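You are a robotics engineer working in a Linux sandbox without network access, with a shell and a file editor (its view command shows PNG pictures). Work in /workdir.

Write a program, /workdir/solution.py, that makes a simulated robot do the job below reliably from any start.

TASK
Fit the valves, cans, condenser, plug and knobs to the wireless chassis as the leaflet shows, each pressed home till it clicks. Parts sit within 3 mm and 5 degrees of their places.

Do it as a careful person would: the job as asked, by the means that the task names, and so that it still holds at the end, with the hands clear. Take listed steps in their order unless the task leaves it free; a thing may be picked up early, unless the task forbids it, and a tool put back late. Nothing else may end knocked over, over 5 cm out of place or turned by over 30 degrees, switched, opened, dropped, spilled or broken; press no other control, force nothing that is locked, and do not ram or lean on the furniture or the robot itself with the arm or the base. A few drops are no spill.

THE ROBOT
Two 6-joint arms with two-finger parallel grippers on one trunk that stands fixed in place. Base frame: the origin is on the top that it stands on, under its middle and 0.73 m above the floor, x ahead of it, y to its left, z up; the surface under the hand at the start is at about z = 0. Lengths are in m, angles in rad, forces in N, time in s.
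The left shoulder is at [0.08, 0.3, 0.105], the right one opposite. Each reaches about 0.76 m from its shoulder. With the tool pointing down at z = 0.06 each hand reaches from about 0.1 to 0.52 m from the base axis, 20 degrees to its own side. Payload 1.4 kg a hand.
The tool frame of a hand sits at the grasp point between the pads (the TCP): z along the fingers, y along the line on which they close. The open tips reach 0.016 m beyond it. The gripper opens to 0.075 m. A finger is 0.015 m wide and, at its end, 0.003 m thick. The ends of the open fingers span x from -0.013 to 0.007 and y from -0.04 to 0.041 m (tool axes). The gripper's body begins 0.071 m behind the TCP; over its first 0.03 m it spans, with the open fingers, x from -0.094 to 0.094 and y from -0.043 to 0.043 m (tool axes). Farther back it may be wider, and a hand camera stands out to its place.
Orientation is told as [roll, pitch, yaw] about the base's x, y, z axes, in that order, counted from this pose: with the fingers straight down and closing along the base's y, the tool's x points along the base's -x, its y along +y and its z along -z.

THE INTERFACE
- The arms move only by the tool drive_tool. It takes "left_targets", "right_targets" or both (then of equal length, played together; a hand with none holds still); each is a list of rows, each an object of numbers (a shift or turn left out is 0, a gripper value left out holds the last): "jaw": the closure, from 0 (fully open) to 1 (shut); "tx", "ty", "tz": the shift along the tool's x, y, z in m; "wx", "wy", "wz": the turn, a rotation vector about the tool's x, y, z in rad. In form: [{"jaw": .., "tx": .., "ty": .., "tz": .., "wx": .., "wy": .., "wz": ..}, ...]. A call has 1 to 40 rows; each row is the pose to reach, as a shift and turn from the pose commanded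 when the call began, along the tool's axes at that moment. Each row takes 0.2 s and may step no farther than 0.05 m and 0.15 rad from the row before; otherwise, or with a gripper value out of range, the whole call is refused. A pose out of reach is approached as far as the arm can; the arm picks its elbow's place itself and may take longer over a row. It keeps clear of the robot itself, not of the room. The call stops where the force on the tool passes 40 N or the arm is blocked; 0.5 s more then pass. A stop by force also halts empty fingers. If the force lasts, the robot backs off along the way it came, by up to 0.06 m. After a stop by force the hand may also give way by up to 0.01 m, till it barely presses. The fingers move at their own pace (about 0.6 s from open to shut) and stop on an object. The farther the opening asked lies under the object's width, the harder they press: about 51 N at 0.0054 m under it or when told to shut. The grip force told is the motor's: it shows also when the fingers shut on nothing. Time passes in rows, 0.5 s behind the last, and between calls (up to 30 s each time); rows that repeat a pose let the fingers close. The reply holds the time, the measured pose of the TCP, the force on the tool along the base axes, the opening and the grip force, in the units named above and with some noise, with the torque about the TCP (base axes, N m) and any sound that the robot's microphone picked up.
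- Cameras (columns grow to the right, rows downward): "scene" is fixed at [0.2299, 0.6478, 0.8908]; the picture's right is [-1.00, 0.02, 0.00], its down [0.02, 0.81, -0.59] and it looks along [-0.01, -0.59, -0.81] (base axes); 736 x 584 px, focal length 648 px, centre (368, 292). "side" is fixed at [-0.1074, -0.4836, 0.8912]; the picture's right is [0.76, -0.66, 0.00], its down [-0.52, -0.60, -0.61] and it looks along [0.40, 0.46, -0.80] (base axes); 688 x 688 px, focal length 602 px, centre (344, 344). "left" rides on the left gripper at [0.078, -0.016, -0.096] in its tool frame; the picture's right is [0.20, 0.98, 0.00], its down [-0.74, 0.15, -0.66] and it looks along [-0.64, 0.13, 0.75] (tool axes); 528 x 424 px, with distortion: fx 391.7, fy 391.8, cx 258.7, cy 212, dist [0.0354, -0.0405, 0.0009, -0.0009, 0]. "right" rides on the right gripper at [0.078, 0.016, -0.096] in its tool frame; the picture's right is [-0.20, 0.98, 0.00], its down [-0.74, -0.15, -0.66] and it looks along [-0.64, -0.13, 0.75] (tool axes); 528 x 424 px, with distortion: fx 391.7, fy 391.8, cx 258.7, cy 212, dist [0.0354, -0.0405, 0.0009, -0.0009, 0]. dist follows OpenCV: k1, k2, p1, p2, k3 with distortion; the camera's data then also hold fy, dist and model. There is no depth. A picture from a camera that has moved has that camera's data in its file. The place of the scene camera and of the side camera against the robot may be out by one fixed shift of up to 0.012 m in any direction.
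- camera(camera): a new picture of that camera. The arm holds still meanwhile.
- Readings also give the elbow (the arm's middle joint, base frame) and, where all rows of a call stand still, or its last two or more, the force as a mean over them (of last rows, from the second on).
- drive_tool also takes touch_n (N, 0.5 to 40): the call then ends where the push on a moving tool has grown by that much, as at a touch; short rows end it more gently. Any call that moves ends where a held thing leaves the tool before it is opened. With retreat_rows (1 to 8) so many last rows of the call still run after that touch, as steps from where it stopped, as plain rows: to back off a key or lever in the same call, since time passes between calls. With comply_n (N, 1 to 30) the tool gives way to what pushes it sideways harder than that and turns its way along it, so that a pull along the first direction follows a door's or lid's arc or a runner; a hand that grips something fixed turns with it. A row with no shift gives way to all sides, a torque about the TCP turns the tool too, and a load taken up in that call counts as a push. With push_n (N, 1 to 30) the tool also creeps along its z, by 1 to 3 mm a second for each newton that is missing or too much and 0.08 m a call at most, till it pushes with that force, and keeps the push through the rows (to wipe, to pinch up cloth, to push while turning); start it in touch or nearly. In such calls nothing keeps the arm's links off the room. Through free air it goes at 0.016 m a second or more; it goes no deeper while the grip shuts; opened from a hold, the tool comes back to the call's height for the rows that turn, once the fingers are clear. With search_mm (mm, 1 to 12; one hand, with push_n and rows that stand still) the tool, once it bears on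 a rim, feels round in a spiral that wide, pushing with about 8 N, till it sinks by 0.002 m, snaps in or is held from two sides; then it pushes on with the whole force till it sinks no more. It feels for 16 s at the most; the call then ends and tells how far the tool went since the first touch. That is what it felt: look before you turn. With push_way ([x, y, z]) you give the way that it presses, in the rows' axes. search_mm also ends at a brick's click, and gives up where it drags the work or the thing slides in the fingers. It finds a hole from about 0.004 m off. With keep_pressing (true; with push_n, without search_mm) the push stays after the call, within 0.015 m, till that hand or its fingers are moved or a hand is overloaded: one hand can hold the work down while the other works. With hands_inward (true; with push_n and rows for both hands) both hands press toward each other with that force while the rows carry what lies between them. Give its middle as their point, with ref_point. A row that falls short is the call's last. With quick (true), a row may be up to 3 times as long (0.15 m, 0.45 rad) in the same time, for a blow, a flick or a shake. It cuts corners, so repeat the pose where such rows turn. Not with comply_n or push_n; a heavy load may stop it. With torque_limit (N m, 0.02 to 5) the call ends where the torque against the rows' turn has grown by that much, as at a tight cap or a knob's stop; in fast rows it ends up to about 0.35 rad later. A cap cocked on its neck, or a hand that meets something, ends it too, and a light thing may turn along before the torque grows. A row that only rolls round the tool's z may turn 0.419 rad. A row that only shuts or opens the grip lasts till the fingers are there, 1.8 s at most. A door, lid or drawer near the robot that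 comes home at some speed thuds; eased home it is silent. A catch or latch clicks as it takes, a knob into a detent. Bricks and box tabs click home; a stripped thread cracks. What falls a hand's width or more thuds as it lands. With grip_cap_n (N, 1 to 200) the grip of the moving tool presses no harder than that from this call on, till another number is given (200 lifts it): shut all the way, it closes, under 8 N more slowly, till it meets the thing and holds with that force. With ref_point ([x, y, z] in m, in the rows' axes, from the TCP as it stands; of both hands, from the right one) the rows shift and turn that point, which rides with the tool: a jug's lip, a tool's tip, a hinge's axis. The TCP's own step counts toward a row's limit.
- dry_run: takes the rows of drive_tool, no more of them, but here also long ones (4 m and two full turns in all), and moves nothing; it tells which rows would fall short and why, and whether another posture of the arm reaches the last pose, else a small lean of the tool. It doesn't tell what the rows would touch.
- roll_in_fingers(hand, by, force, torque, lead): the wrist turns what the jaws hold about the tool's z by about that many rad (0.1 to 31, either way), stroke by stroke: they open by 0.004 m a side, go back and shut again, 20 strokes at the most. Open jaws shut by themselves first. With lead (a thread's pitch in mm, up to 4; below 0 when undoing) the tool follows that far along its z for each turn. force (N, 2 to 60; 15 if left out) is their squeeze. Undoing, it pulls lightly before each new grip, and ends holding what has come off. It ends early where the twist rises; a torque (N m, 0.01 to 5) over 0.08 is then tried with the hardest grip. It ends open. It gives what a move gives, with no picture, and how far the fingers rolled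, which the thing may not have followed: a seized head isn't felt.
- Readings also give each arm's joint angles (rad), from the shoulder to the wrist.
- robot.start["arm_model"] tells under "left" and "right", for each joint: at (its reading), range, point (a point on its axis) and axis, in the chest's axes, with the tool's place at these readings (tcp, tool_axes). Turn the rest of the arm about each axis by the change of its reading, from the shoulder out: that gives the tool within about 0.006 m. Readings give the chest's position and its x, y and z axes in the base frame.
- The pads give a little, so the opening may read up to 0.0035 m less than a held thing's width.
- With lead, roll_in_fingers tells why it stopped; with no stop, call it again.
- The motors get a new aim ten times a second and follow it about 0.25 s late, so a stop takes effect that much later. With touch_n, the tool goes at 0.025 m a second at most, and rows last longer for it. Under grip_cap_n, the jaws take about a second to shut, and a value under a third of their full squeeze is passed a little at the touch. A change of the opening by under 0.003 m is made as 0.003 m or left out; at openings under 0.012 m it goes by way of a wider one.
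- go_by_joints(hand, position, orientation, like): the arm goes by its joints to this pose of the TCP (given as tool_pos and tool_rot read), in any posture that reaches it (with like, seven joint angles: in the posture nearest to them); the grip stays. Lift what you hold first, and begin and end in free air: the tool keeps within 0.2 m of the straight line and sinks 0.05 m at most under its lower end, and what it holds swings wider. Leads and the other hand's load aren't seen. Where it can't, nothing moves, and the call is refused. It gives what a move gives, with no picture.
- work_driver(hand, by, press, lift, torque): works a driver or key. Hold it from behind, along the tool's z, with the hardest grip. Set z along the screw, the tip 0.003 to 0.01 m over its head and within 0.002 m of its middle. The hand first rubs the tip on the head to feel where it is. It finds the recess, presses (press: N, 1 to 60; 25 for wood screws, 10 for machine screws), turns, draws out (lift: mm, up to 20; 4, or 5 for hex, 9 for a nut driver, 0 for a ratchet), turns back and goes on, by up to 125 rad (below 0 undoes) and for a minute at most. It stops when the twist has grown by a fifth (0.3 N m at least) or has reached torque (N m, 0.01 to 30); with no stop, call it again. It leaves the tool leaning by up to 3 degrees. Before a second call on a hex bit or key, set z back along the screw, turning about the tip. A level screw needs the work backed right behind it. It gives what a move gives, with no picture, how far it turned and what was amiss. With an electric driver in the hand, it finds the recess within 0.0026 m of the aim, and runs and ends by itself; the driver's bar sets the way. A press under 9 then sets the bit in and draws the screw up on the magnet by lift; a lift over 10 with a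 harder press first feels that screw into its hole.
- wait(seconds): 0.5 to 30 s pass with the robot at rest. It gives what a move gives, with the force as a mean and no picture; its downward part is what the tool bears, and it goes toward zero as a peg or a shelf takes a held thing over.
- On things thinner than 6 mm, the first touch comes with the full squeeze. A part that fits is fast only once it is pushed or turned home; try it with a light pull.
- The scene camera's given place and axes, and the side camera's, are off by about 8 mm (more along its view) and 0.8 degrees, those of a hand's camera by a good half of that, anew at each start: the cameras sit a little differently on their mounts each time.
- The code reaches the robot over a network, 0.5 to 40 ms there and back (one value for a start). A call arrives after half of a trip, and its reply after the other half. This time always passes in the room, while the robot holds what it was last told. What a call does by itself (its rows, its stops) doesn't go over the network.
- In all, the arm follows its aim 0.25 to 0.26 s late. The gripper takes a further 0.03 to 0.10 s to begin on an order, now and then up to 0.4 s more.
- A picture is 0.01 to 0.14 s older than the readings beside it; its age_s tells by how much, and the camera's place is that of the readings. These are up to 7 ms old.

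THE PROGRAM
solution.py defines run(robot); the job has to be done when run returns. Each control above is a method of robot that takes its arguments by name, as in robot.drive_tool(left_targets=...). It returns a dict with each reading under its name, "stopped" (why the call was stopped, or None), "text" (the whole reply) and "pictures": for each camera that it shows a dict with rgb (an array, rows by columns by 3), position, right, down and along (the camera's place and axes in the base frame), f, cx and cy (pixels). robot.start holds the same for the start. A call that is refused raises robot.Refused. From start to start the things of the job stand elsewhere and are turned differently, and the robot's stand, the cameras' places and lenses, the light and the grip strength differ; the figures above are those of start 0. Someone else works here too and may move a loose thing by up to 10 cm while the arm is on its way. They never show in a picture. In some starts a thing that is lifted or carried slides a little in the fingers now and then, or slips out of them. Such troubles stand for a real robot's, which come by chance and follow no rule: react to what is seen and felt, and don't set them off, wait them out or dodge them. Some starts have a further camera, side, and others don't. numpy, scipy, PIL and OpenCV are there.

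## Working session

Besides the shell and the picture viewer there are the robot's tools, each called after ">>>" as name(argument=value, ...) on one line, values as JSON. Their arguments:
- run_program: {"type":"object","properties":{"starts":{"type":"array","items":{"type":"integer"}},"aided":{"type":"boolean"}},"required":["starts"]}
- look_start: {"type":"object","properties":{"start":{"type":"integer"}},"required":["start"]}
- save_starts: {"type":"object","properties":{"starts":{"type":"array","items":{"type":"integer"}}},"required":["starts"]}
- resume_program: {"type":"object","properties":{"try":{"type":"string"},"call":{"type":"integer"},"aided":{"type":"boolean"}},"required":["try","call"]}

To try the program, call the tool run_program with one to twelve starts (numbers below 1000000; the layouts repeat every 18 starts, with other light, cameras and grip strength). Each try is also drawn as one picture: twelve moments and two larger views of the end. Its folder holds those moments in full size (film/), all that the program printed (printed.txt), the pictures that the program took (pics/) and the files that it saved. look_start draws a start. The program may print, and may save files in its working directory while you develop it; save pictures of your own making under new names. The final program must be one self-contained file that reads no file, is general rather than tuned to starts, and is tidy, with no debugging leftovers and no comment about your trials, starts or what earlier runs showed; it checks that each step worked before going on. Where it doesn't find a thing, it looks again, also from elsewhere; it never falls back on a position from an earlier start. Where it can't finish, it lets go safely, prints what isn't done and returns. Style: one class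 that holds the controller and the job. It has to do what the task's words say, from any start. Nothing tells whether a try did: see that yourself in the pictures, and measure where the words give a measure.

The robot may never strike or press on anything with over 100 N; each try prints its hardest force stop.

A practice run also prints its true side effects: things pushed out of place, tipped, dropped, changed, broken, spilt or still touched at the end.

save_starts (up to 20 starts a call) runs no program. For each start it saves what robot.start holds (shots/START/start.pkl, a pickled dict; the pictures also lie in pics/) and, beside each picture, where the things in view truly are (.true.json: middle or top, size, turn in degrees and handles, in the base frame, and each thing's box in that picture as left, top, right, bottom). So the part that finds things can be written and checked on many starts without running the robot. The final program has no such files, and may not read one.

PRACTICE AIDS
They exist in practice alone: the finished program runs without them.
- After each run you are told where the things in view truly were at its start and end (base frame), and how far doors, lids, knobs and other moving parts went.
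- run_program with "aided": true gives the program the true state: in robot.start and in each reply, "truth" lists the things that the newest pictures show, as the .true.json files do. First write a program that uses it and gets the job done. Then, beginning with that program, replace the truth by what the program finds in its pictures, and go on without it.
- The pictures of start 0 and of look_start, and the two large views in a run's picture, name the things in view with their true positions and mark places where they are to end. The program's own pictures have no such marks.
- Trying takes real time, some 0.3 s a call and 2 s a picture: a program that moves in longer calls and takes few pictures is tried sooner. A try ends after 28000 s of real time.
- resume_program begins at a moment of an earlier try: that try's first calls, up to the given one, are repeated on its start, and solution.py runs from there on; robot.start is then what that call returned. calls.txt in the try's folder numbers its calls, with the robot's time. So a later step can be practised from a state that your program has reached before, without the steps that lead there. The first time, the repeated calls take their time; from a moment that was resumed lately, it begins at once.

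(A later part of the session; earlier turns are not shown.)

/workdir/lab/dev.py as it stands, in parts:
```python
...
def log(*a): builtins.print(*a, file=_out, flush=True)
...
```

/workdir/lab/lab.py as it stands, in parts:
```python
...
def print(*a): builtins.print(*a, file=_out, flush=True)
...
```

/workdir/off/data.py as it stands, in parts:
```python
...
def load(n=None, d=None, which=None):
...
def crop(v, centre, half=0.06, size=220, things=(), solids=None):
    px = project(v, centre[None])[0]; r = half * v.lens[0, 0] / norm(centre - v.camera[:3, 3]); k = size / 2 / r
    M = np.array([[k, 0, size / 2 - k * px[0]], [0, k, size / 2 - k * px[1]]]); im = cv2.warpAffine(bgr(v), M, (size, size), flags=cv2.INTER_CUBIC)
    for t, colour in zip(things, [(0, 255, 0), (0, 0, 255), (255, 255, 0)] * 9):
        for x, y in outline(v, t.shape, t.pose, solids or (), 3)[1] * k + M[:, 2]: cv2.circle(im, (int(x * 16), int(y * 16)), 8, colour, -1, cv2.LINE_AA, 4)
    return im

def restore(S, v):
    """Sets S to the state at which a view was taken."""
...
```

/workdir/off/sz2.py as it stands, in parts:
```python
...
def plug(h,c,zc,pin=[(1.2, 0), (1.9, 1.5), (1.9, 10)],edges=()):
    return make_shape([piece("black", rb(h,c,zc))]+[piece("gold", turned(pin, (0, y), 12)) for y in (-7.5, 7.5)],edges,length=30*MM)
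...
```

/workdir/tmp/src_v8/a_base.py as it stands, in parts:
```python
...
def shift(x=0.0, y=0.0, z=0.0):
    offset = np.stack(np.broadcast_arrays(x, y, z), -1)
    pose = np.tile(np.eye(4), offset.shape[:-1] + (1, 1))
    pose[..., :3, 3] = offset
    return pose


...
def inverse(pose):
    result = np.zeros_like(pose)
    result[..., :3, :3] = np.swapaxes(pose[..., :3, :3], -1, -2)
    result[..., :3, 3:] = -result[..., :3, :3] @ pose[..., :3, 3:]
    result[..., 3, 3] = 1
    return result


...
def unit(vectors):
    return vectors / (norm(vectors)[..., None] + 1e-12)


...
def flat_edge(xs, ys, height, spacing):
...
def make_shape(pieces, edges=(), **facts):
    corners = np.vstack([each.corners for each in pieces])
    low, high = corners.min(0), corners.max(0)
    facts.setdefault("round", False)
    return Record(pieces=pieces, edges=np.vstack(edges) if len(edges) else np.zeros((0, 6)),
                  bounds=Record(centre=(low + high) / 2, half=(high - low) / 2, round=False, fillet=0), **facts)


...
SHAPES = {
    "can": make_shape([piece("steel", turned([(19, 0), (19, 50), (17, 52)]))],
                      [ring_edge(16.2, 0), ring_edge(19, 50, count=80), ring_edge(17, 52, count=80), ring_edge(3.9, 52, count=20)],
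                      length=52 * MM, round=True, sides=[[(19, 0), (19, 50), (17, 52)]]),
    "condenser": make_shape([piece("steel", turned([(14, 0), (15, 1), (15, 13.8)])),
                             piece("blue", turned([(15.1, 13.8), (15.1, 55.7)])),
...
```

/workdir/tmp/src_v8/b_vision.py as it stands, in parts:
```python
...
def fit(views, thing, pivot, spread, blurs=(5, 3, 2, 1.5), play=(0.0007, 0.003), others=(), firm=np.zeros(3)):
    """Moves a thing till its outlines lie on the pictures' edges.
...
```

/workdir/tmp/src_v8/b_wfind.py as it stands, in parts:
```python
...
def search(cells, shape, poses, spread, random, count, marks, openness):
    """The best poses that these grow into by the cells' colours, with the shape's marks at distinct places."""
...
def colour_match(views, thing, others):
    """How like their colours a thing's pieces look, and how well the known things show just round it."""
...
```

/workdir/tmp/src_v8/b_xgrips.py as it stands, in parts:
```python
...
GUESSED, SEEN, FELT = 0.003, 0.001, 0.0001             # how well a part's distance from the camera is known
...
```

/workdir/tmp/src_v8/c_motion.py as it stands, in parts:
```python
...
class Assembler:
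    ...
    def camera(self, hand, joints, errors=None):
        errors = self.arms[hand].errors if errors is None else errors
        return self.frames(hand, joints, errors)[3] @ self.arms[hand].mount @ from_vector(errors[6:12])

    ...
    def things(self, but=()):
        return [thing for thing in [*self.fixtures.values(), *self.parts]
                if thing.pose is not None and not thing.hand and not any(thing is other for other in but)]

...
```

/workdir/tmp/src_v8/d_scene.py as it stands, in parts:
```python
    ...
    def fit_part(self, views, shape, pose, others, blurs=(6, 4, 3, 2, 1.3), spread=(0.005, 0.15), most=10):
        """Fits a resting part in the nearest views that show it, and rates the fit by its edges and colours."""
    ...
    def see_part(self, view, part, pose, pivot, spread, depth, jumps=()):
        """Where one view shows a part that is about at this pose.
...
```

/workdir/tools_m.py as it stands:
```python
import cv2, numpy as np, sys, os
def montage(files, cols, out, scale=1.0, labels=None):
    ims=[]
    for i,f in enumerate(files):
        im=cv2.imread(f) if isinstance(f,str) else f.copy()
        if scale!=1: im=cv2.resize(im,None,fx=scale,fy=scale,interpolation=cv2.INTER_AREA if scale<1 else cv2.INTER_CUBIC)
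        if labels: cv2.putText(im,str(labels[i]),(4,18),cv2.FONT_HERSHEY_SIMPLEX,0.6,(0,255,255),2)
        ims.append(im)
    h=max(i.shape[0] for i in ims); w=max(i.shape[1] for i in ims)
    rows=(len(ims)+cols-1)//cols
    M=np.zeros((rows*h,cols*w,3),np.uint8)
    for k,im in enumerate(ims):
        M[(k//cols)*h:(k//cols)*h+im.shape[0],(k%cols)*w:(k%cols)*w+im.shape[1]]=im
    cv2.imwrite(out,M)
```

View /workdir/tmp/m.png

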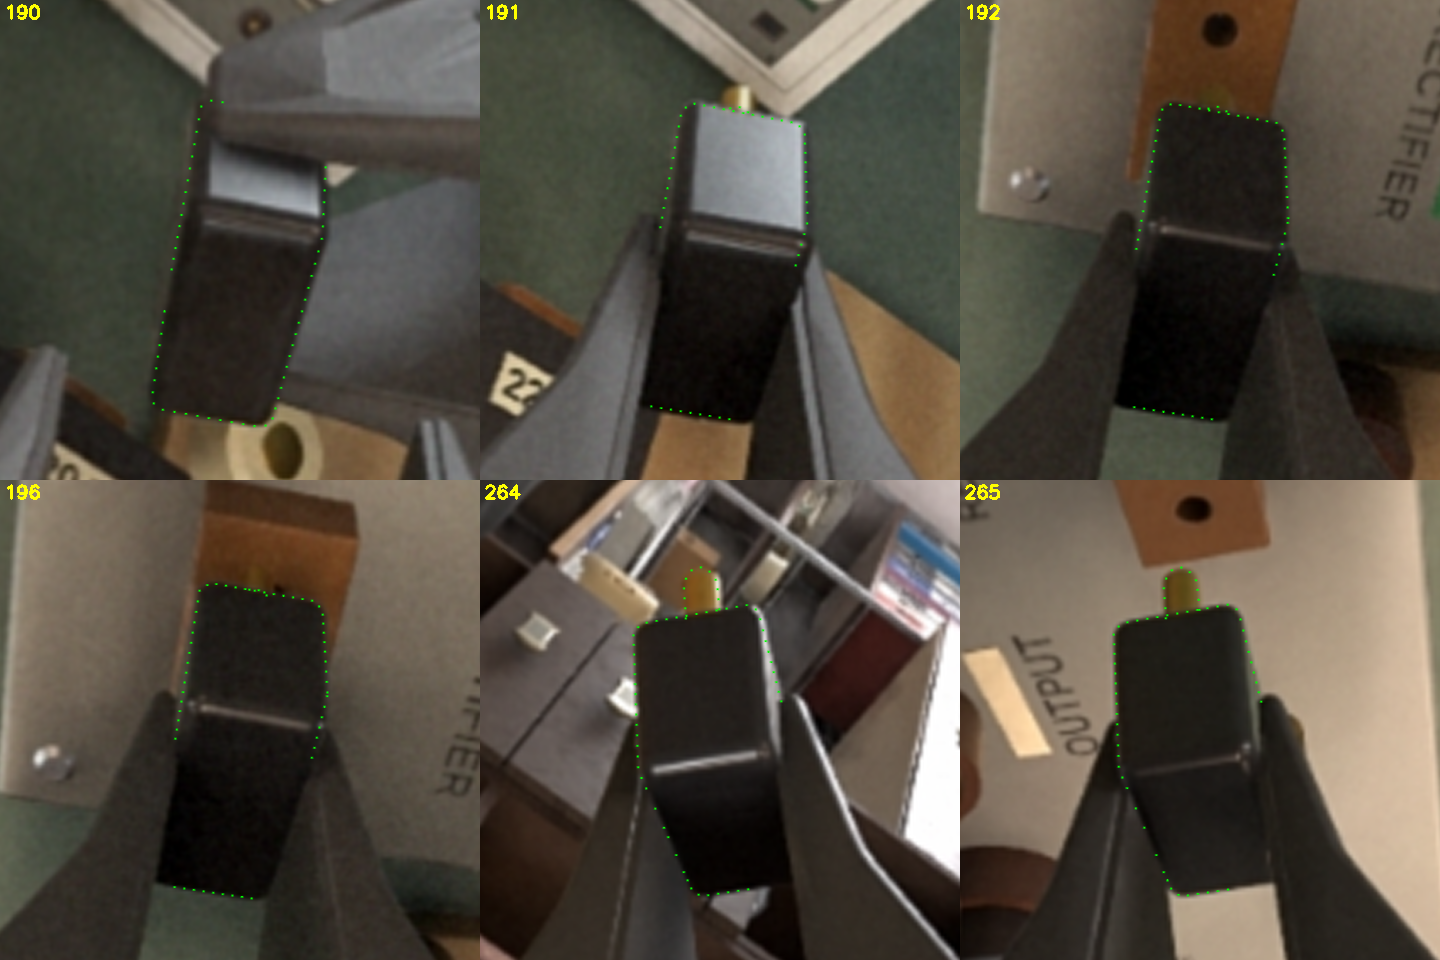

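```bash
cd /workdir; cat off/data.py; python3 - <<'E'
import glob,re,numpy as np
for d in sorted(glob.glob('runs/0[23]*')):
    try: L=open(d+'/out.txt').read().split('\n')
    except: continue
    cur=None
    for i,l in enumerate(L):
        if 'plan plug' in l: pl=l
        if 'PUT_IN plug' in l:
            errs=[];n=0
            for k in L[i+1:]:
                if 'WORK_ON' in k or 'END' in k: break
                m=re.search(r"see v(\d+) plug.* tilt ([\d.]+) \('T', .*\], (\d+)\)",k)
                if m: errs.append((int(m[1]),float(m[2]),int(m[3])))
                n+='LOWER' in k
            if errs: print(d[5:],pl.split('plug')[1],'lowerings',n,'first',errs[0],'maxerr %.1f'%max(abs(a-b) for _,a,b in errs))
E
```

```text
import sys, os, glob, json, pickle, numpy as np, cv2
sys.path.insert(0, '/workdir')
from core import *
import core
from tools_m import montage
np.set_printoptions(precision=4, suppress=True, linewidth=220)
def run_dir(n): return sorted(glob.glob(f'/workdir/runs/01[567]_start{n}'))[-1]
class Fake:
    class Refused(Exception): pass
    def __init__(s, n): s.start = pickle.load(open(f'/workdir/shots/{n % 18}/start.pkl', 'rb'))
def truth_of(n):
    out = []
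    for f in ('scene', 'side', 'left', 'right'):
        p = f'/workdir/shots/{n % 18}/pics/000_{f}.true.json'
        if os.path.exists(p):
            for t in json.load(open(p))['things']:
                if not any(u['name'] == t['name'] and np.linalg.norm(np.subtract(u['centre'], t['centre'])) < 0.02 for u in out): out.append(t)
    return out
def load(n=None, d=None, which=None):
    cal = d is None; d = d or run_dir(n); n = int(d.split('start')[-1]); L = pickle.load(open(d + '/log.pkl', 'rb'))
    S = Assembler(Fake(n)); S.L = L
    for h, a in S.arms.items(): a.errors, a.mount = L['errors'][h], L['mounts'][h]
    if cal:
        C = pickle.load(open(f'/workdir/tmp/cal{n}.pkl', 'rb'))
        for h, a in S.arms.items(): a.errors = C['e'][h]
    for k, p in L['fixtures'].items(): S.fixtures[k].pose = p
    S.sightings = [Record(**{'name': 'chassis', **s}) for s in L['sightings']]
    files = [f for f in sorted(glob.glob(d + '/pics/*.png'), key=lambda f: int(os.path.basename(f).split('_')[0])) if not os.path.basename(f).startswith('000')]
    views = []
    for i, (v, f) in enumerate(zip(L['views'], files)):
        if which is not None and i not in which: continue
        pic = dict(v['picture'], rgb=cv2.imread(f)[..., ::-1])
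        w = S.view_of(v['hand'], pic, v['postures']); w.index, w.file, w.rec = i, f, v; views.append(w)
    return S, views
def bgr(view, gain=1): return np.ascontiguousarray((np.clip((view.tone ** 2 - 0.01) * gain, 0, 1) * 255).astype(np.uint8)[..., ::-1])
def draw(im, view, thing, colour=(0, 255, 0), solids=None, k=1, spacing=3):
    _, px, _ = outline(view, thing.shape, thing.pose, solids or (), spacing)
    for x, y in (px + 0.5) * k - 0.5: cv2.circle(im, (int(x * 16), int(y * 16)), 8, colour, -1, cv2.LINE_AA, 4)
    return im
def ground(n, S):
    G = pickle.load(open(f'/workdir/tmp/cal{n}.pkl', 'rb')); G = dict(fixtures=G['f'], parts=G['p'])
    for k, p in G['fixtures'].items(): S.fixtures[k] = Record(shape=FIXTURES[k], pose=p, hand=None, name=k)
    return [Record(name=k, shape=SHAPES[k], pose=p, hand=None, match=m, fitted=False, sure=True, failed=[]) for k, p, m in G['parts']]
def crop(v, centre, half=0.06, size=220, things=(), solids=None):
    px = project(v, centre[None])[0]; r = half * v.lens[0, 0] / norm(centre - v.camera[:3, 3]); k = size / 2 / r
    M = np.array([[k, 0, size / 2 - k * px[0]], [0, k, size / 2 - k * px[1]]]); im = cv2.warpAffine(bgr(v), M, (size, size), flags=cv2.INTER_CUBIC)
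    for t, colour in zip(things, [(0, 255, 0), (0, 0, 255), (255, 255, 0)] * 9):
        for x, y in outline(v, t.shape, t.pose, solids or (), 3)[1] * k + M[:, 2]: cv2.circle(im, (int(x * 16), int(y * 16)), 8, colour, -1, cv2.LINE_AA, 4)
    return im

def restore(S, v):
    """Sets S to the state at which a view was taken."""
    r = v.rec; S.parts = [Record(name=k, shape=SHAPES[k], pose=p, hand=h, votes=0.0, tried=[], last_seen=None, setbacks=0, shoves=0) for k, p, h in r['parts']]
    for k, p in r['fixtures'].items(): S.fixtures[k].pose = p
    for h, a in S.arms.items():
        a.errors = r['errors'][h]; a.joints, a.opening = v.postures[h]; a.lag = np.zeros(6); a.part = None
        if h in r['grips']: a.part = [p for p in S.parts if p.hand == h][0]; a.grip = r['grips'][h][1]
    left = [p.name for p in S.parts]; S.chassis.shape = FIXTURES['chassis']
    for k in r.get('done', None) if 'done' in r else [k for k, st in enumerate(STEPS) if [x.name for x in STEPS[k:]].count(st.name) > left.count(st.name)]:
        S.chassis.shape = with_part(S.chassis.shape, SHAPES[STEPS[k].name], STEPS[k].seat)
    S.locate(v)
def show(d, which, cols=3, scale=1.0, out='/workdir/tmp/m.png', plain=False):
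    S, V = load(d=d, which=which); ims = []
    for v in V:
        restore(S, v); im = bgr(v)
        if not plain:
            held = [p for p in S.parts if p.hand]
            draw(im, v, Record(shape=S.chassis.shape, pose=v.rec.get('chassis', S.chassis.pose)), (0, 255, 0) if 'chassis' in v.rec else (0, 255, 255), solids_in(held))
            for name, guess, seen in v.rec.get('seen', [])[:1]: draw(im, v, Record(shape=SHAPES[name], pose=seen), (255, 0, 255))
            if 'seen' not in v.rec:
                for p in S.things(but=[S.chassis]): draw(im, v, p, (255, 255, 0))
        ims.append(im)
    montage(ims, cols, out, scale, [v.index for v in V]); return S, V
021_start1  left put cost 0.4 (25, 30) w 14.0 None lowerings 3 first (53, 0.9, 4) maxerr 3.1
021_start1  left put cost 3.1 (21, 32) w 14.0 None lowerings 3 first (62, 0.4, 1) maxerr 2.8
021_start1  left put cost 4.1 (21, 32) w 14.0 None lowerings 3 first (70, 1.6, 0) maxerr 7.6
021_start10  left put cost 4.0 (15, 38) w 14.0 None lowerings 3 first (81, 0.9, 4) maxerr 3.4
021_start10  left put cost 5.4 (13, 40) w 14.0 None lowerings 3 first (89, 0.9, 2) maxerr 4.7
021_start12  right put cost 2.8 (-10, 35) w 14.0 None lowerings 3 first (62, 0.8, 2) maxerr 3.9
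021_start13  left put cost 0.5 (25, 30) w 14.0 None lowerings 3 first (48, 0.7, 4) maxerr 3.3
021_start13  left put cost 5.3 (20, 33) w 14.0 None lowerings 3 first (56, 2.6, 1) maxerr 1.6
021_start13  left put cost 6.8 (21, 33) w 14.0 None lowerings 3 first (64, 2.3, 1) maxerr 1.6
021_start2  left put cost 0.3 (24, 30) w 14.0 None lowerings 3 first (48, 0.4, 3) maxerr 2.6
021_start2  left put cost 2.0 (21, 32) w 14.0 None lowerings 3 first (57, 2.7, 1) maxerr 1.7
021_start2  left put cost 3.5 (21, 31) w 14.0 None lowerings 2 first (66, 1.6, 0) maxerr 1.6
021_start2  left put cost 4.9 (22, 31) w 14.0 None lowerings 1 first (71, 1.5, 1) maxerr 1.6
021_start3  left put cost 1.2 (20, 35) w 14.0 None lowerings 3 first (48, 0.6, 4) maxerr 4.2
021_start3  left put cost 5.3 (15, 38) w 14.0 None lowerings 3 first (57, 1.4, 1) maxerr 2.3
021_start3  left put cost 6.8 (15, 38) w 14.0 None lowerings 3 first (65, 1.3, 2) maxerr 3.6
021_start4  left put cost 0.9 (34, 32) w 14.0 None lowerings 1 first (51, 1.3, 3) maxerr 2.5
021_start5  left put cost 1.0 (13, 34) w 14.0 None lowerings 3 first (68, 1.3, 3) maxerr 3.0
021_start5  left put cost 2.5 (11, 35) w 14.0 None lowerings 3 first (76, 4.4, 1) maxerr 3.6
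021_start5  left put cost 4.2 (10, 36) w 14.0 None lowerings 3 first (85, 3.9, 1) maxerr 4.5
021_start5  left put cost 4.5 (9, 36) w 14.0 None lowerings 3 first (94, 2.4, 1) maxerr 2.4
021_start5  left put cost 6.1 (9, 37) w 14.0 None lowerings 3 first (103, 4.5, 1) maxerr 3.5
021_start7  left put cost 0.4 (14, 32) w 14.0 None lowerings 3 first (77, 0.9, 3) maxerr 5.8
021_start7  left put cost 2.1 (7, 34) w 14.0 None lowerings 3 first (86, 2.9, 4) maxerr 7.5
021_start7  left put cost 3.7 (8, 33) w 14.0 None lowerings 3 first (95, 0.6, 2) maxerr 4.9
021_start7  left put cost 3.5 (8, 34) w 14.0 None lowerings 3 first (103, 2.2, 3) maxerr 3.6
021_start7  left put cost 5.5 (8, 37) w 14.0 None lowerings 3 first (113, 3.9, 3) maxerr 4.7
021_start7  left put cost 5.6 (12, 37) w 14.0 None lowerings 3 first (121, 1.3, 2) maxerr 4.4
021_start8  right put cost 0.3 (3, 31) w 14.0 None lowerings 3 first (58, 3.1, 4) maxerr 2.5
021_start8  right put cost 1.9 (-1, 32) w 14.0 None lowerings 3 first (66, 0.7, 1) maxerr 4.1
021_start8  right put cost 3.4 (-1, 32) w 14.0 None lowerings 3 first (74, 0.8, 0) maxerr 5.1
021_start8  right put cost 4.9 (-2, 32) w 14.0 None lowerings 3 first (82, 1.1, 1) maxerr 4.4
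023_start1  left put cost 0.5 (19, 29) w 14.0 None lowerings 2 first (48, 0.8, 0) maxerr 0.8
023_start10  left put cost 0.6 (19, 33) w 14.0 None lowerings 3 first (48, 0.3, 0) maxerr 1.0
023_start12  left put cost 2.0 (30, 36) w 14.0 None lowerings 2 first (48, 0.4, 0) maxerr 0.6
023_start7  left put cost 0.6 (11, 32) w 14.0 None lowerings 3 first (48, 0.9, 0) maxerr 0.9
024_start0  left put cost 0.5 (19, 32) w 14.0 None lowerings 2 first (168, 1.2, 2) maxerr 1.5
024_start11  left put cost 0.6 (10, 33) w 14.0 None lowerings 3 first (184, 1.1, 0) maxerr 1.4
024_start14  left put cost 0.4 (21, 31) w 14.0 None lowerings 5 first (172, 1.2, 0) maxerr 1.2
024_start14  left put cost 2.3 (20, 33) w 14.0 None lowerings 2 first (183, 0.9, 1) maxerr 0.8
024_start16  left put cost 2.7 (29, 34) w 14.0 None lowerings 2 first (166, 0.6, 1) maxerr 1.6
024_start6  left put cost 0.8 (21, 33) w 14.0 None lowerings 5 first (184, 1.1, 1) maxerr 1.3
024_start6  left put cost 2.4 (20, 34) w 14.0 None lowerings 2 first (195, 0.9, 1) maxerr 1.0
024_start9  left put cost 2.8 (30, 30) w 14.0 None lowerings 2 first (174, 0.6, 1) maxerr 0.8
025_start1  left put cost 0.6 (10, 33) w 14.0 None lowerings 2 first (167, 0.5, 1) maxerr 0.7
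025_start10  left put cost 0.8 (11, 34) w 14.0 None lowerings 3 first (184, 1.6, 0) maxerr 1.6
025_start12  left put cost 2.5 (30, 35) w 14.0 None lowerings 5 first (169, 0.3, 1) maxerr 0.9
025_start15  left put cost 2.6 (30, 33) w 14.0 None lowerings 6 first (182, 0.3, 0) maxerr 0.9
025_start2  left put cost 0.4 (21, 31) w 14.0 None lowerings 2 first (251, 0.4, 1) maxerr 1.1
025_start3  left put cost 0.6 (20, 33) w 14.0 None lowerings 2 first (191, 0.2, 1) maxerr 0.9
027_start13  left put cost 0.6 (20, 33) w 14.5 None lowerings 2 first (173, 0.3, 2) maxerr 1.7
027_start17  right put cost 0.3 (12, 31) w 28.8 None lowerings 3 first (172, 0.4, 0) maxerr 1.9
027_start2  left put cost 0.8 (17, 34) w 14.5 None lowerings 3 first (170, 1.8, 3) maxerr 2.4
027_start4  right put cost 1.1 (21, 35) w 14.5 None lowerings 5 first (176, 0.3, 1) maxerr 1.2
027_start5  left put cost 0.4 (11, 32) w 14.7 None lowerings 2 first (203, 0.5, 1) maxerr 0.5
027_start7  left put cost 0.6 (10, 33) w 14.5 None lowerings 2 first (180, 0.5, 0) maxerr 1.0
027_start8  right put cost 0.4 (11, 32) w 14.4 None lowerings 2 first (181, 0.9, 1) maxerr 1.7
029_start22  right put cost 0.9 (20, 34) w 14.8 None lowerings 2 first (230, 1.2, 0) maxerr 1.9
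029_start25  left put cost 0.6 (12, 33) w 14.6 None lowerings 2 first (665, 0.4, 1) maxerr 0.9
029_start28  right put cost 0.4 (20, 32) w 14.5 None lowerings 3 first (295, 0.2, 0) maxerr 1.3
029_start30  right put cost 2.5 (-11, 36) w 14.7 None lowerings 2 first (215, 1.1, 1) maxerr 1.5
029_start33  left put cost 3.3 (31, 33) w 14.5 None lowerings 3 first (233, 0.6, 1) maxerr 0.7
031_start19  left put cost 0.3 (20, 31) w 14.5 None lowerings 2 first (94, 1.1, 0) maxerr 1.1
031_start21  left put cost 1.0 (18, 35) w 14.5 None lowerings 2 first (93, 0.3, 0) maxerr 0.7
032_start36  left put cost 0.7 (18, 33) w 14.7 None lowerings 2 first (186, 0.5, 1) maxerr 1.8
032_start37  left put cost 0.9 (20, 29) w 14.7 None lowerings 2 first (168, 0.8, 0) maxerr 0.9
032_start39  left put cost 1.0 (19, 34) w 14.7 None lowerings 2 first (169, 0.4, 1) maxerr 0.9
032_start42  left put cost 0.7 (21, 33) w 14.6 None lowerings 2 first (177, 0.1, 1) maxerr 0.9
032_start45  left put cost 3.1 (31, 33) w 14.6 None lowerings 4 first (170, 0.4, 0) maxerr 0.9
032_start46  left put cost 1.2 (0, 35) w 14.5 None lowerings 7 first (192, 0.4, 9) maxerr 10.2
032_start46  left put cost 2.4 (-1, 33) w 14.5 None lowerings 7 first (207, 0.6, 10) maxerr 10.3
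032_start46  left put cost 3.9 (-1, 33) w 14.5 None lowerings 7 first (222, 0.4, 11) maxerr 10.6
032_start46  right put cost 0.6 (19, 33) w 14.5 None lowerings 2 first (265, 0.4, 1) maxerr 0.9
032_start48  left put cost 2.6 (-10, 37) w 14.7 None lowerings 2 first (179, 1.3, 2) maxerr 2.9
032_start52  left put cost 2.5 (29, 34) w 14.6 None lowerings 2 first (182, 0.1, 1) maxerr 4.3
032_start52  right put cost 0.4 (20, 31) w 14.6 None lowerings 2 first (196, 1.1, 1) maxerr 1.6
```

```bash
cd /workdir; cat src/b_xgrips.py; sed -n 1,75p src/c_motion.py
```

```text
# ---- Grips. A grip is the tool's pose in the part's frame ----

SWEEP = 0.003        # the least that each finger stands off a part before it closes
APPROACH = 0.055     # the hand comes to a grip in a straight line from so far back
LIFT = 0.05
ROLL, PUSH = 0.014, 0.04   # how far a part is rolled or pushed clear
PASSING_COST, ASIDE_COST = 1.5, 6
GUESSED, SEEN, FELT = 0.003, 0.001, 0.0001             # how well a part's distance from the camera is known
TOUCH, PRESSES = 6, (11, 15, 18, 21, 24, 27, 30, 33)   # N
PULLS = (-8, -12, -15, -18, -21, -24)
CROOKED = np.radians(4.2)
ATTEMPTS, PATIENCE = 16, 9000                          # for each step; s for the whole job


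def tightness(gap, wanted, least):
    """A cost that grows as a gap falls under what is wanted, and has no end under the least."""
    return np.where(gap < least, np.inf, np.maximum(1 - gap / wanted, 0) ** 2)


def repeat_costs(hand, part, tools):
    """A cost for poses of the tool like those that have been tried with this part."""
    return sum(1.5 * np.exp(-(norm(to_vector(inverse(tool) @ tools) * np.repeat((1, 0.04), 3)) / 0.015) ** 2)
               for tried_hand, tool in part.tried if tried_hand == hand)


def batches(chosen):
    """The indices of the chosen ones, a thousand at a time."""
    indices = np.flatnonzero(chosen)
    return [indices[first:first + 1000] for first in range(0, len(indices), 1000)]


def judge_grips(shape, poses):
    """The opening of each grip, and a cost for how little of the part the pads hold."""
    heights = np.arange(0.5, shape.length / MM, 1.0)
    halves = MM * np.array([np.interp(heights, *np.transpose(side)[::-1]) for side in shape.sides])
    halves = halves[(np.abs(poses[:, 0, 1]) > 0.7) * (len(halves) - 1)]
    x, _, z = np.moveaxis(place(inverse(poses), MM * heights[:, None] * (0, 0, 1)), -1, 0)
    back, front, _ = finger_section(z)
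    inset = np.minimum(np.minimum(x - back, front - x), FINGER[-1, 0] - z)
    half = (halves * (inset > -0.002)).max(1)
    held = ((inset > 0.0015) & (x > -0.012) & (z > -0.018) & (halves > half[:, None] - 0.0005)).sum(1)
    palm = np.min([gap_to(each, place(inverse(poses), part_balls(shape)[:, :3])).min(-1) for each in PALM], 0)
    lengthwise = np.abs(poses[:, 2, 1]) > 0.7
    return (np.where(lengthwise, shape.length, 2 * half),
            np.where(lengthwise, 1.5, 2 * tightness(held * (half > 0), 18, 5)) + tightness(palm, 0.015, 0.006))


@functools.cache
def grips_of(name):
    """All sound grips of a part, but for its spin. Slant is the angle between tool and part, nought from the top."""
    shape = SHAPES[name]
    height, slant, depth, spin = grid(np.arange(0.002, shape.length, 0.003 if shape.length < 0.04 else 0.005),
                                      np.radians(np.arange(-180, 180, 10)), (0, -0.004, -0.008, -0.011),
                                      np.pi / 2 * np.arange(len(shape.sides)))
    poses = shift(z=height) @ turn("z", spin) @ DOWN @ turn("y", -slant) @ shift(z=depth)
    sound = np.isfinite(judge_grips(shape, poses)[1]) & ((np.abs(np.sin(slant)) > 0.4) | (depth == 0) | (shape.length < 0.04))
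    side, depth = grid((-1, 1), (0, -0.005, -0.01) if shape.round and shape.length < 0.065 else [])
    by_the_ends = shift(z=shape.length / 2) @ turn("x", side * np.pi / 2) @ shift(z=depth)
    return grip_table(shape, np.vstack([poses[sound], by_the_ends]))


def grip_table(shape, poses):
    widths, costs = judge_grips(shape, poses)
    slants = np.where(np.abs(poses[:, 2, 1]) > 0.7, np.pi, np.arctan2(-poses[:, 2, 0], -poses[:, 2, 2]))
    return Record(poses=poses, widths=widths, costs=costs, slants=slants)


def spins_of(shape, count):
    """Turns about a part's axis that leave it as it was."""
    return turn("z", circle_of(count if shape.round else 2))


def spread_out(grips, costs, count):
    """The cheapest grips that differ from each other."""
    marks, costs, chosen = place(grips.poses, np.array([(0, 0, 0), (0.02, 0, -0.03)])), costs.copy(), []
    while len(chosen) < count and np.isfinite(costs.min()):
        chosen.append(costs.argmin())
        apart = norm(marks - marks[chosen[-1]]).max(1)
        costs += np.where(apart < 0.003, np.inf, 0.5 * np.exp(-(apart / 0.012) ** 2))
    return np.array(chosen, int)


def gap_in_passing(giver, first, second, first_widths, second_widths):
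    """The least gap between two grippers with these poses in one frame."""
    gaps = []
    for hand, pose, own, other in ((giver, inverse(second) @ first, first_widths, second_widths),
                                   (OTHER[giver], inverse(first) @ second, second_widths, first_widths)):
        balls = [place_balls(pose, each) for each in (finger_balls(own, FINE_MARKS, SWEEP), palm_balls(hand)[::2])]
        gaps.append(gap_to_gripper(np.float32(np.concatenate(balls, -2)), np.float32(other), SWEEP))
    return np.minimum(*gaps)


class Trouble(Exception):
    """A step didn't go as planned; the job looks round and tries again."""


class Assembler:
    """Drives both arms and does the job."""

    def __init__(self, robot):
        self.robot, self.random = robot, np.random.default_rng(0)
        self.arms = {hand: Record(
            joints=None, aim=None, aim_known=False, lag=np.zeros(6), friction=np.ones(6),
            mount=inverse(tool_reading(robot.start, hand)) @ camera_pose(robot.start["pictures"][hand]),
            errors=np.zeros(18), cast_odds=[], barred=[], opening=FULL_OPENING, part=None, grip=None) for hand in SIDES}
        self.stands = {hand: Record(shape=ARM_FOOT, pose=arm_base(hand)) for hand in SIDES}
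        self.pole = Record(shape=CAMERA_POLE, pose=np.eye(4))
        self.fixtures = {name: Record(name=name, shape=shape, pose=None, hand=None) for name, shape in FIXTURES.items()}
        self.parts = [Record(name=step.name, shape=SHAPES[step.name], pose=None, last_seen=None, hand=None,
                             rating=0.0, votes=0.0, tried=[], setbacks=0, shoves=0) for step in STEPS]
        self.chassis, self.sightings, self.clutter, self.clicks = self.fixtures["chassis"], [], None, 0
        self.chassis_doubted, self.undone = False, list(STEPS)
        self.note(robot.start)

    # ---- Where the arms are. Errors: joint offsets, the camera's mount, the arm's stand ----

    def note(self, reply):
        self.reply = reply
        heard = str(reply.get("heard"))
        self.clicks += heard.count("snap") + heard.count("click") - heard.count("pop")
        for hand, arm in self.arms.items():
            arm.opening = reply[hand + "_opening"]
            self.note_pose(hand, tool_reading(reply, hand))

    def note_pose(self, hand, reading):
        arm, joints = self.arms[hand], solve_joints(inverse(arm_base(hand)) @ reading)[0]
        if arm.joints is not None:
            moved = joints - arm.joints
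            arm.lag = np.clip(arm.lag - moved * (np.abs(moved) > 0.0015), -PLAY, PLAY)
        arm.joints = joints
        if arm.part:
            arm.part.pose = self.tool(hand) @ inverse(arm.grip)

    def frames(self, hand, joints, errors=None):
        errors = self.arms[hand].errors if errors is None else errors
        base = arm_base(hand) @ from_vector(errors[12:])
        return [base @ frame for frame in arm_frames(joints + errors[:6])]

    def tool(self, hand):
        return self.frames(hand, self.arms[hand].joints + self.arms[hand].lag)[3]

    def camera(self, hand, joints, errors=None):
        errors = self.arms[hand].errors if errors is None else errors
        return self.frames(hand, joints, errors)[3] @ self.arms[hand].mount @ from_vector(errors[6:12])

    def joints_for(self, hand, tools):
        """The joints that put the tool there, and how far they stay from their limits."""
        errors = self.arms[hand].errors
        joints, margin = solve_joints(inverse(arm_base(hand) @ from_vector(errors[12:])) @ tools)
        joints = joints - errors[:6]
        return joints, np.minimum(margin, np.minimum(joints - JOINT_LOW, JOINT_HIGH - joints).min(-1))

    # ---- Room ----

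    def things(self, but=()):
        return [thing for thing in [*self.fixtures.values(), *self.parts]
                if thing.pose is not None and not thing.hand and not any(thing is other for other in but)]

    def gap_to_things(self, balls, things):
        """The least gap between each set of balls and the table or any of the things."""
        centres, radii = balls[..., :3].reshape(-1, 3), balls[..., 3].ravel()
        gaps = np.minimum(centres[:, 2] - radii, FAR)
        for thing in things:
            tall = place(thing.pose, thing.shape.bounds.centre + thing.shape.bounds.half * CORNERS)
            low, high = tall.min(0) - FAR - 0.04, tall.max(0) + FAR + 0.04
```

```bash
cd /workdir/off; cat > pl.py <<'E'
from data import *
d=sorted(glob.glob('/workdir/runs/032_start46'))[-1]
S,V=load(d=d,which=[190,191,192,196]); ims=[]
base=SHAPES['plug']
withedges=make_shape(base.pieces,[flat_edge((-6.2,6.2),(-13.3,13.3),29.3,1.5)],length=base.length,sides=base.sides)
g0=None
for w in V[1:]:
    restore(S,w); name,g,seen=w.rec['seen'][0]; part=[p for p in S.parts if p.hand=='left'][0]
    tool=S.tool('left')
    if g0 is None: g0=inverse(g)@tool
    for sh in (base,withedges):
      for pose in (tool@inverse(g0),seen):
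        ray=unit(tool[:3,3]-w.camera[:3,3]); others=S.things()
        for blurs in ((2.5,2,1.7,1.3),(7,5,3.5,2.5,1.7,1.3)):
            f=fit([w],Record(shape=sh,pose=pose),tool,(0.003,0.001,0.003,0.02,0.1,0.02),blurs,(0.0002,0.001),others,ray/SEEN)
            gg=inverse(f.pose)@tool
            print(w.index,sh is withedges,len(blurs),'match %.2f n %d col'%(f.match,f.count),np.round(colour_match([w],f,others),2),'slant %.1f'%np.degrees(np.arctan2(-gg[2,0],-gg[2,2])),np.round(1000*gg[:3,3],1))
            if w.index==191 and pose is not seen: ims.append(crop(w,(f.pose@shift(z=0.015))[:3,3],0.027,480,[Record(shape=sh,pose=pose),f][::-1]))
montage(ims,4,'/workdir/tmp/m.png',1)
E
OMP_NUM_THREADS=1 python3 pl.py
```

```text
191 False 4 match 0.97 n 57 col [0.63 0.87] slant 9.2 [ 0.6 -1.5 34.1]
191 False 6 match 0.97 n 59 col [0.63 0.9 ] slant 9.4 [ 0.9 -1.5 33.9]
191 False 4 match 0.98 n 56 col [0.63 0.88] slant 0.6 [ 0.7  0.3 34.7]
191 False 6 match 0.98 n 54 col [0.62 0.88] slant 2.2 [ 0.7  0.  34.6]
191 True 4 match 0.97 n 81 col [0.63 0.85] slant 7.9 [ 0.5 -1.2 33.9]
191 True 6 match 0.98 n 83 col [0.63 0.85] slant 7.4 [ 0.6 -1.2 34. ]
191 True 4 match 0.98 n 81 col [0.6  0.89] slant 6.8 [ 0.5 -0.6 33.6]
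191 True 6 match 0.97 n 83 col [0.6  0.89] slant 7.2 [ 0.5 -0.7 33.5]
192 False 4 match 0.96 n 59 col [0.93 0.88] slant 9.6 [ 1.3 -1.5 34. ]
192 False 6 match 0.96 n 59 col [0.93 0.88] slant 10.0 [ 1.3 -1.7 34.1]
192 False 4 match 0.99 n 55 col [0.97 0.85] slant 0.1 [ 1.5  0.7 34.2]
192 False 6 match 1.00 n 56 col [0.97 0.85] slant -0.1 [ 1.4  0.8 34.2]
192 True 4 match 0.96 n 89 col [0.93 0.89] slant 9.8 [ 1.2 -1.3 33.3]
192 True 6 match 0.97 n 88 col [0.93 0.89] slant 9.8 [ 1.2 -1.2 33.3]
192 True 4 match 0.95 n 89 col [0.97 0.85] slant -0.2 [ 1.2  1.  34. ]
192 True 6 match 0.98 n 90 col [0.93 0.88] slant 9.3 [ 1.1 -0.4 32.6]
196 False 4 match 0.97 n 58 col [0.94 0.86] slant 8.8 [ 1.1 -1.3 33.8]
196 False 6 match 0.96 n 57 col [0.94 0.86] slant 9.5 [ 1.1 -1.3 33.7]
196 False 4 match 1.00 n 56 col [0.98 0.82] slant -1.6 [ 1.4  1.8 33.2]
196 False 6 match 0.99 n 56 col [0.98 0.82] slant -2.0 [ 1.4  1.9 33.3]
196 True 4 match 0.96 n 89 col [0.93 0.86] slant 9.5 [ 1.1 -1.2 33.3]
196 True 6 match 0.96 n 89 col [0.93 0.86] slant 9.5 [ 1.1 -1.2 33.3]
196 True 4 match 0.95 n 90 col [0.98 0.82] slant -2.5 [ 1.2  2.1 33.1]
196 True 6 match 0.98 n 92 col [0.94 0.85] slant 9.3 [ 1.   0.3 31.7]
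```

```bash
cd /workdir/off; cat > pl2.py <<'E'
from data import *
base=SHAPES['plug']
we=make_shape(base.pieces,[flat_edge((-6.2,6.2),(-13.3,13.3),29.3,float(sys.argv[1]))],length=base.length,sides=base.sides)
for d in sorted(glob.glob('/workdir/runs/027*')+glob.glob('/workdir/runs/029*')+glob.glob('/workdir/runs/032*'))[int(sys.argv[2])::2]:
    L=pickle.load(open(d+'/log.pkl','rb'))
    idx=[i for i,v in enumerate(L['views']) if v.get('seen') and v['seen'][0][0]=='plug'][:12]
    if not idx: continue
    pre=[i for i in range(idx[0]-3,idx[0])]
    S,V=load(d=d,which=idx+pre); rows=[]
    P=V[:3]
    for w in P: restore(S,w)
    pose=V[3].rec['seen'][0][1]; others=[t for t in S.things() if t.name!='plug']
    r=[S.fit_part(P,sh,pose,others).rating for sh in (base,we)]
    for w in V[3:]:
        restore(S,w); name,g,seen=w.rec['seen'][0]; part=[p for p in S.parts if p.name=='plug'][0]
        t=[t for t in w.rec['truth'] or [] if 'plug' in t['name']]
        if not t or part.hand!=w.hand: continue
        tool=S.tool(w.hand); row=[t[0]['tilt']]
        for sh in (base,we):
            part.shape=sh
            p=S.see_part(w,part,g,tool,(0.003,0.001,0.003,0.02,0.1,0.02),SEEN)
            row+=[np.degrees(np.arccos(p[2,2]))-t[0]['tilt'],S.seen.rating]
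        rows.append(row)
    rows=np.array(rows); up=rows[:,0]<15
    print(d[-12:],'loose %.2f %.2f'%tuple(r),'| err',np.abs(rows[:,[1,3]]).mean(0).round(1),'upright',np.abs(rows[up][:,[1,3]]).mean(0).round(1),'rating min',rows[:,[2,4]].min(0).round(2),'mean',rows[:,[2,4]].mean(0).round(2),flush=True)
E
OMP_NUM_THREADS=1 python3 pl2.py 2.0 0 > /tmp/a0 2>&1 & OMP_NUM_THREADS=1 python3 pl2.py 2.0 1 > /tmp/a1 2>&1; wait; cat /tmp/a0 /tmp/a1
```

```text
/027_start13 loose 0.92 0.92 | err [0.7 1.2] upright [0.7 0.5] rating min [0.95 0.96] mean [0.98 0.97]
s/027_start2 loose 0.94 0.94 | err [0.8 1.5] upright [1.  1.5] rating min [0.94 0.95] mean [0.97 0.97]
s/027_start5 loose 0.92 0.92 | err [0.4 1.5] upright [0.3 1.6] rating min [0.96 0.95] mean [0.97 0.97]
s/027_start8 loose 0.86 0.88 | err [0.6 0.8] upright [0.6 0.8] rating min [0.88 0.86] mean [0.95 0.94]
/029_start22 loose 0.94 0.95 | err [0.8 0.8] upright [0.8 0.7] rating min [0.94 0.93] mean [0.97 0.97]
/workdir/off/pl2.py:25: RuntimeWarning: Mean of empty slice.
  print(d[-12:],'loose %.2f %.2f'%tuple(r),'| err',np.abs(rows[:,[1,3]]).mean(0).round(1),'upright',np.abs(rows[up][:,[1,3]]).mean(0).round(1),'rating min',rows[:,[2,4]].min(0).round(2),'mean',rows[:,[2,4]].mean(0).round(2),flush=True)
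numpy/_core/_methods.py:136: RuntimeWarning: invalid value encountered in divide
  ret = um.true_divide(
/029_start28 loose 0.93 0.94 | err [0.5 1.3] upright [nan nan] rating min [0.93 0.92] mean [0.97 0.97]
/029_start33 loose 0.91 0.91 | err [0.5 1. ] upright [0.4 0.3] rating min [0.96 0.96] mean [0.97 0.97]
/032_start37 loose 0.92 0.92 | err [1.  1.4] upright [0.5 0.7] rating min [0.97 0.97] mean [0.98 0.98]
/032_start42 loose 0.90 0.90 | err [0.4 0.7] upright [0.4 0.7] rating min [0.92 0.91] mean [0.97 0.97]
/032_start46 loose 0.93 0.93 | err [6.3 4.6] upright [8.8 6.8] rating min [0.89 0.87] mean [0.97 0.95]
/032_start52 loose 0.94 0.94 | err [0.7 0.9] upright [0.8 1. ] rating min [0.94 0.94] mean [0.95 0.95]
/027_start17 loose 0.90 0.92 | err [1.  1.5] upright [1.  1.5] rating min [0.93 0.92] mean [0.96 0.95]
s/027_start4 loose 0.88 0.88 | err [0.7 2.2] upright [0.4 1. ] rating min [0.95 0.94] mean [0.96 0.95]
s/027_start7 loose 0.90 0.91 | err [0.6 2. ] upright [0.5 2. ] rating min [0.95 0.95] mean [0.97 0.97]
/029_start25 loose 0.92 0.92 | err [0.6 1.1] upright [0.6 1. ] rating min [0.94 0.94] mean [0.96 0.96]
/029_start30 loose 0.91 0.92 | err [0.1 0.9] upright [0.2 0.7] rating min [0.97 0.96] mean [0.98 0.97]
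/032_start36 loose 0.92 0.93 | err [0.5 1.3] upright [0.4 1.7] rating min [0.9 0.9] mean [0.96 0.96]
/032_start39 loose 0.89 0.90 | err [0.7 0.7] upright [0.5 0.6] rating min [0.94 0.93] mean [0.97 0.96]
/032_start45 loose 0.93 0.93 | err [0.5 0.5] upright [0.5 0.6] rating min [0.95 0.95] mean [0.97 0.97]
/032_start48 loose 0.92 0.92 | err [1.3 1.6] upright [1.8 1.8] rating min [0.92 0.93] mean [0.96 0.96]
```

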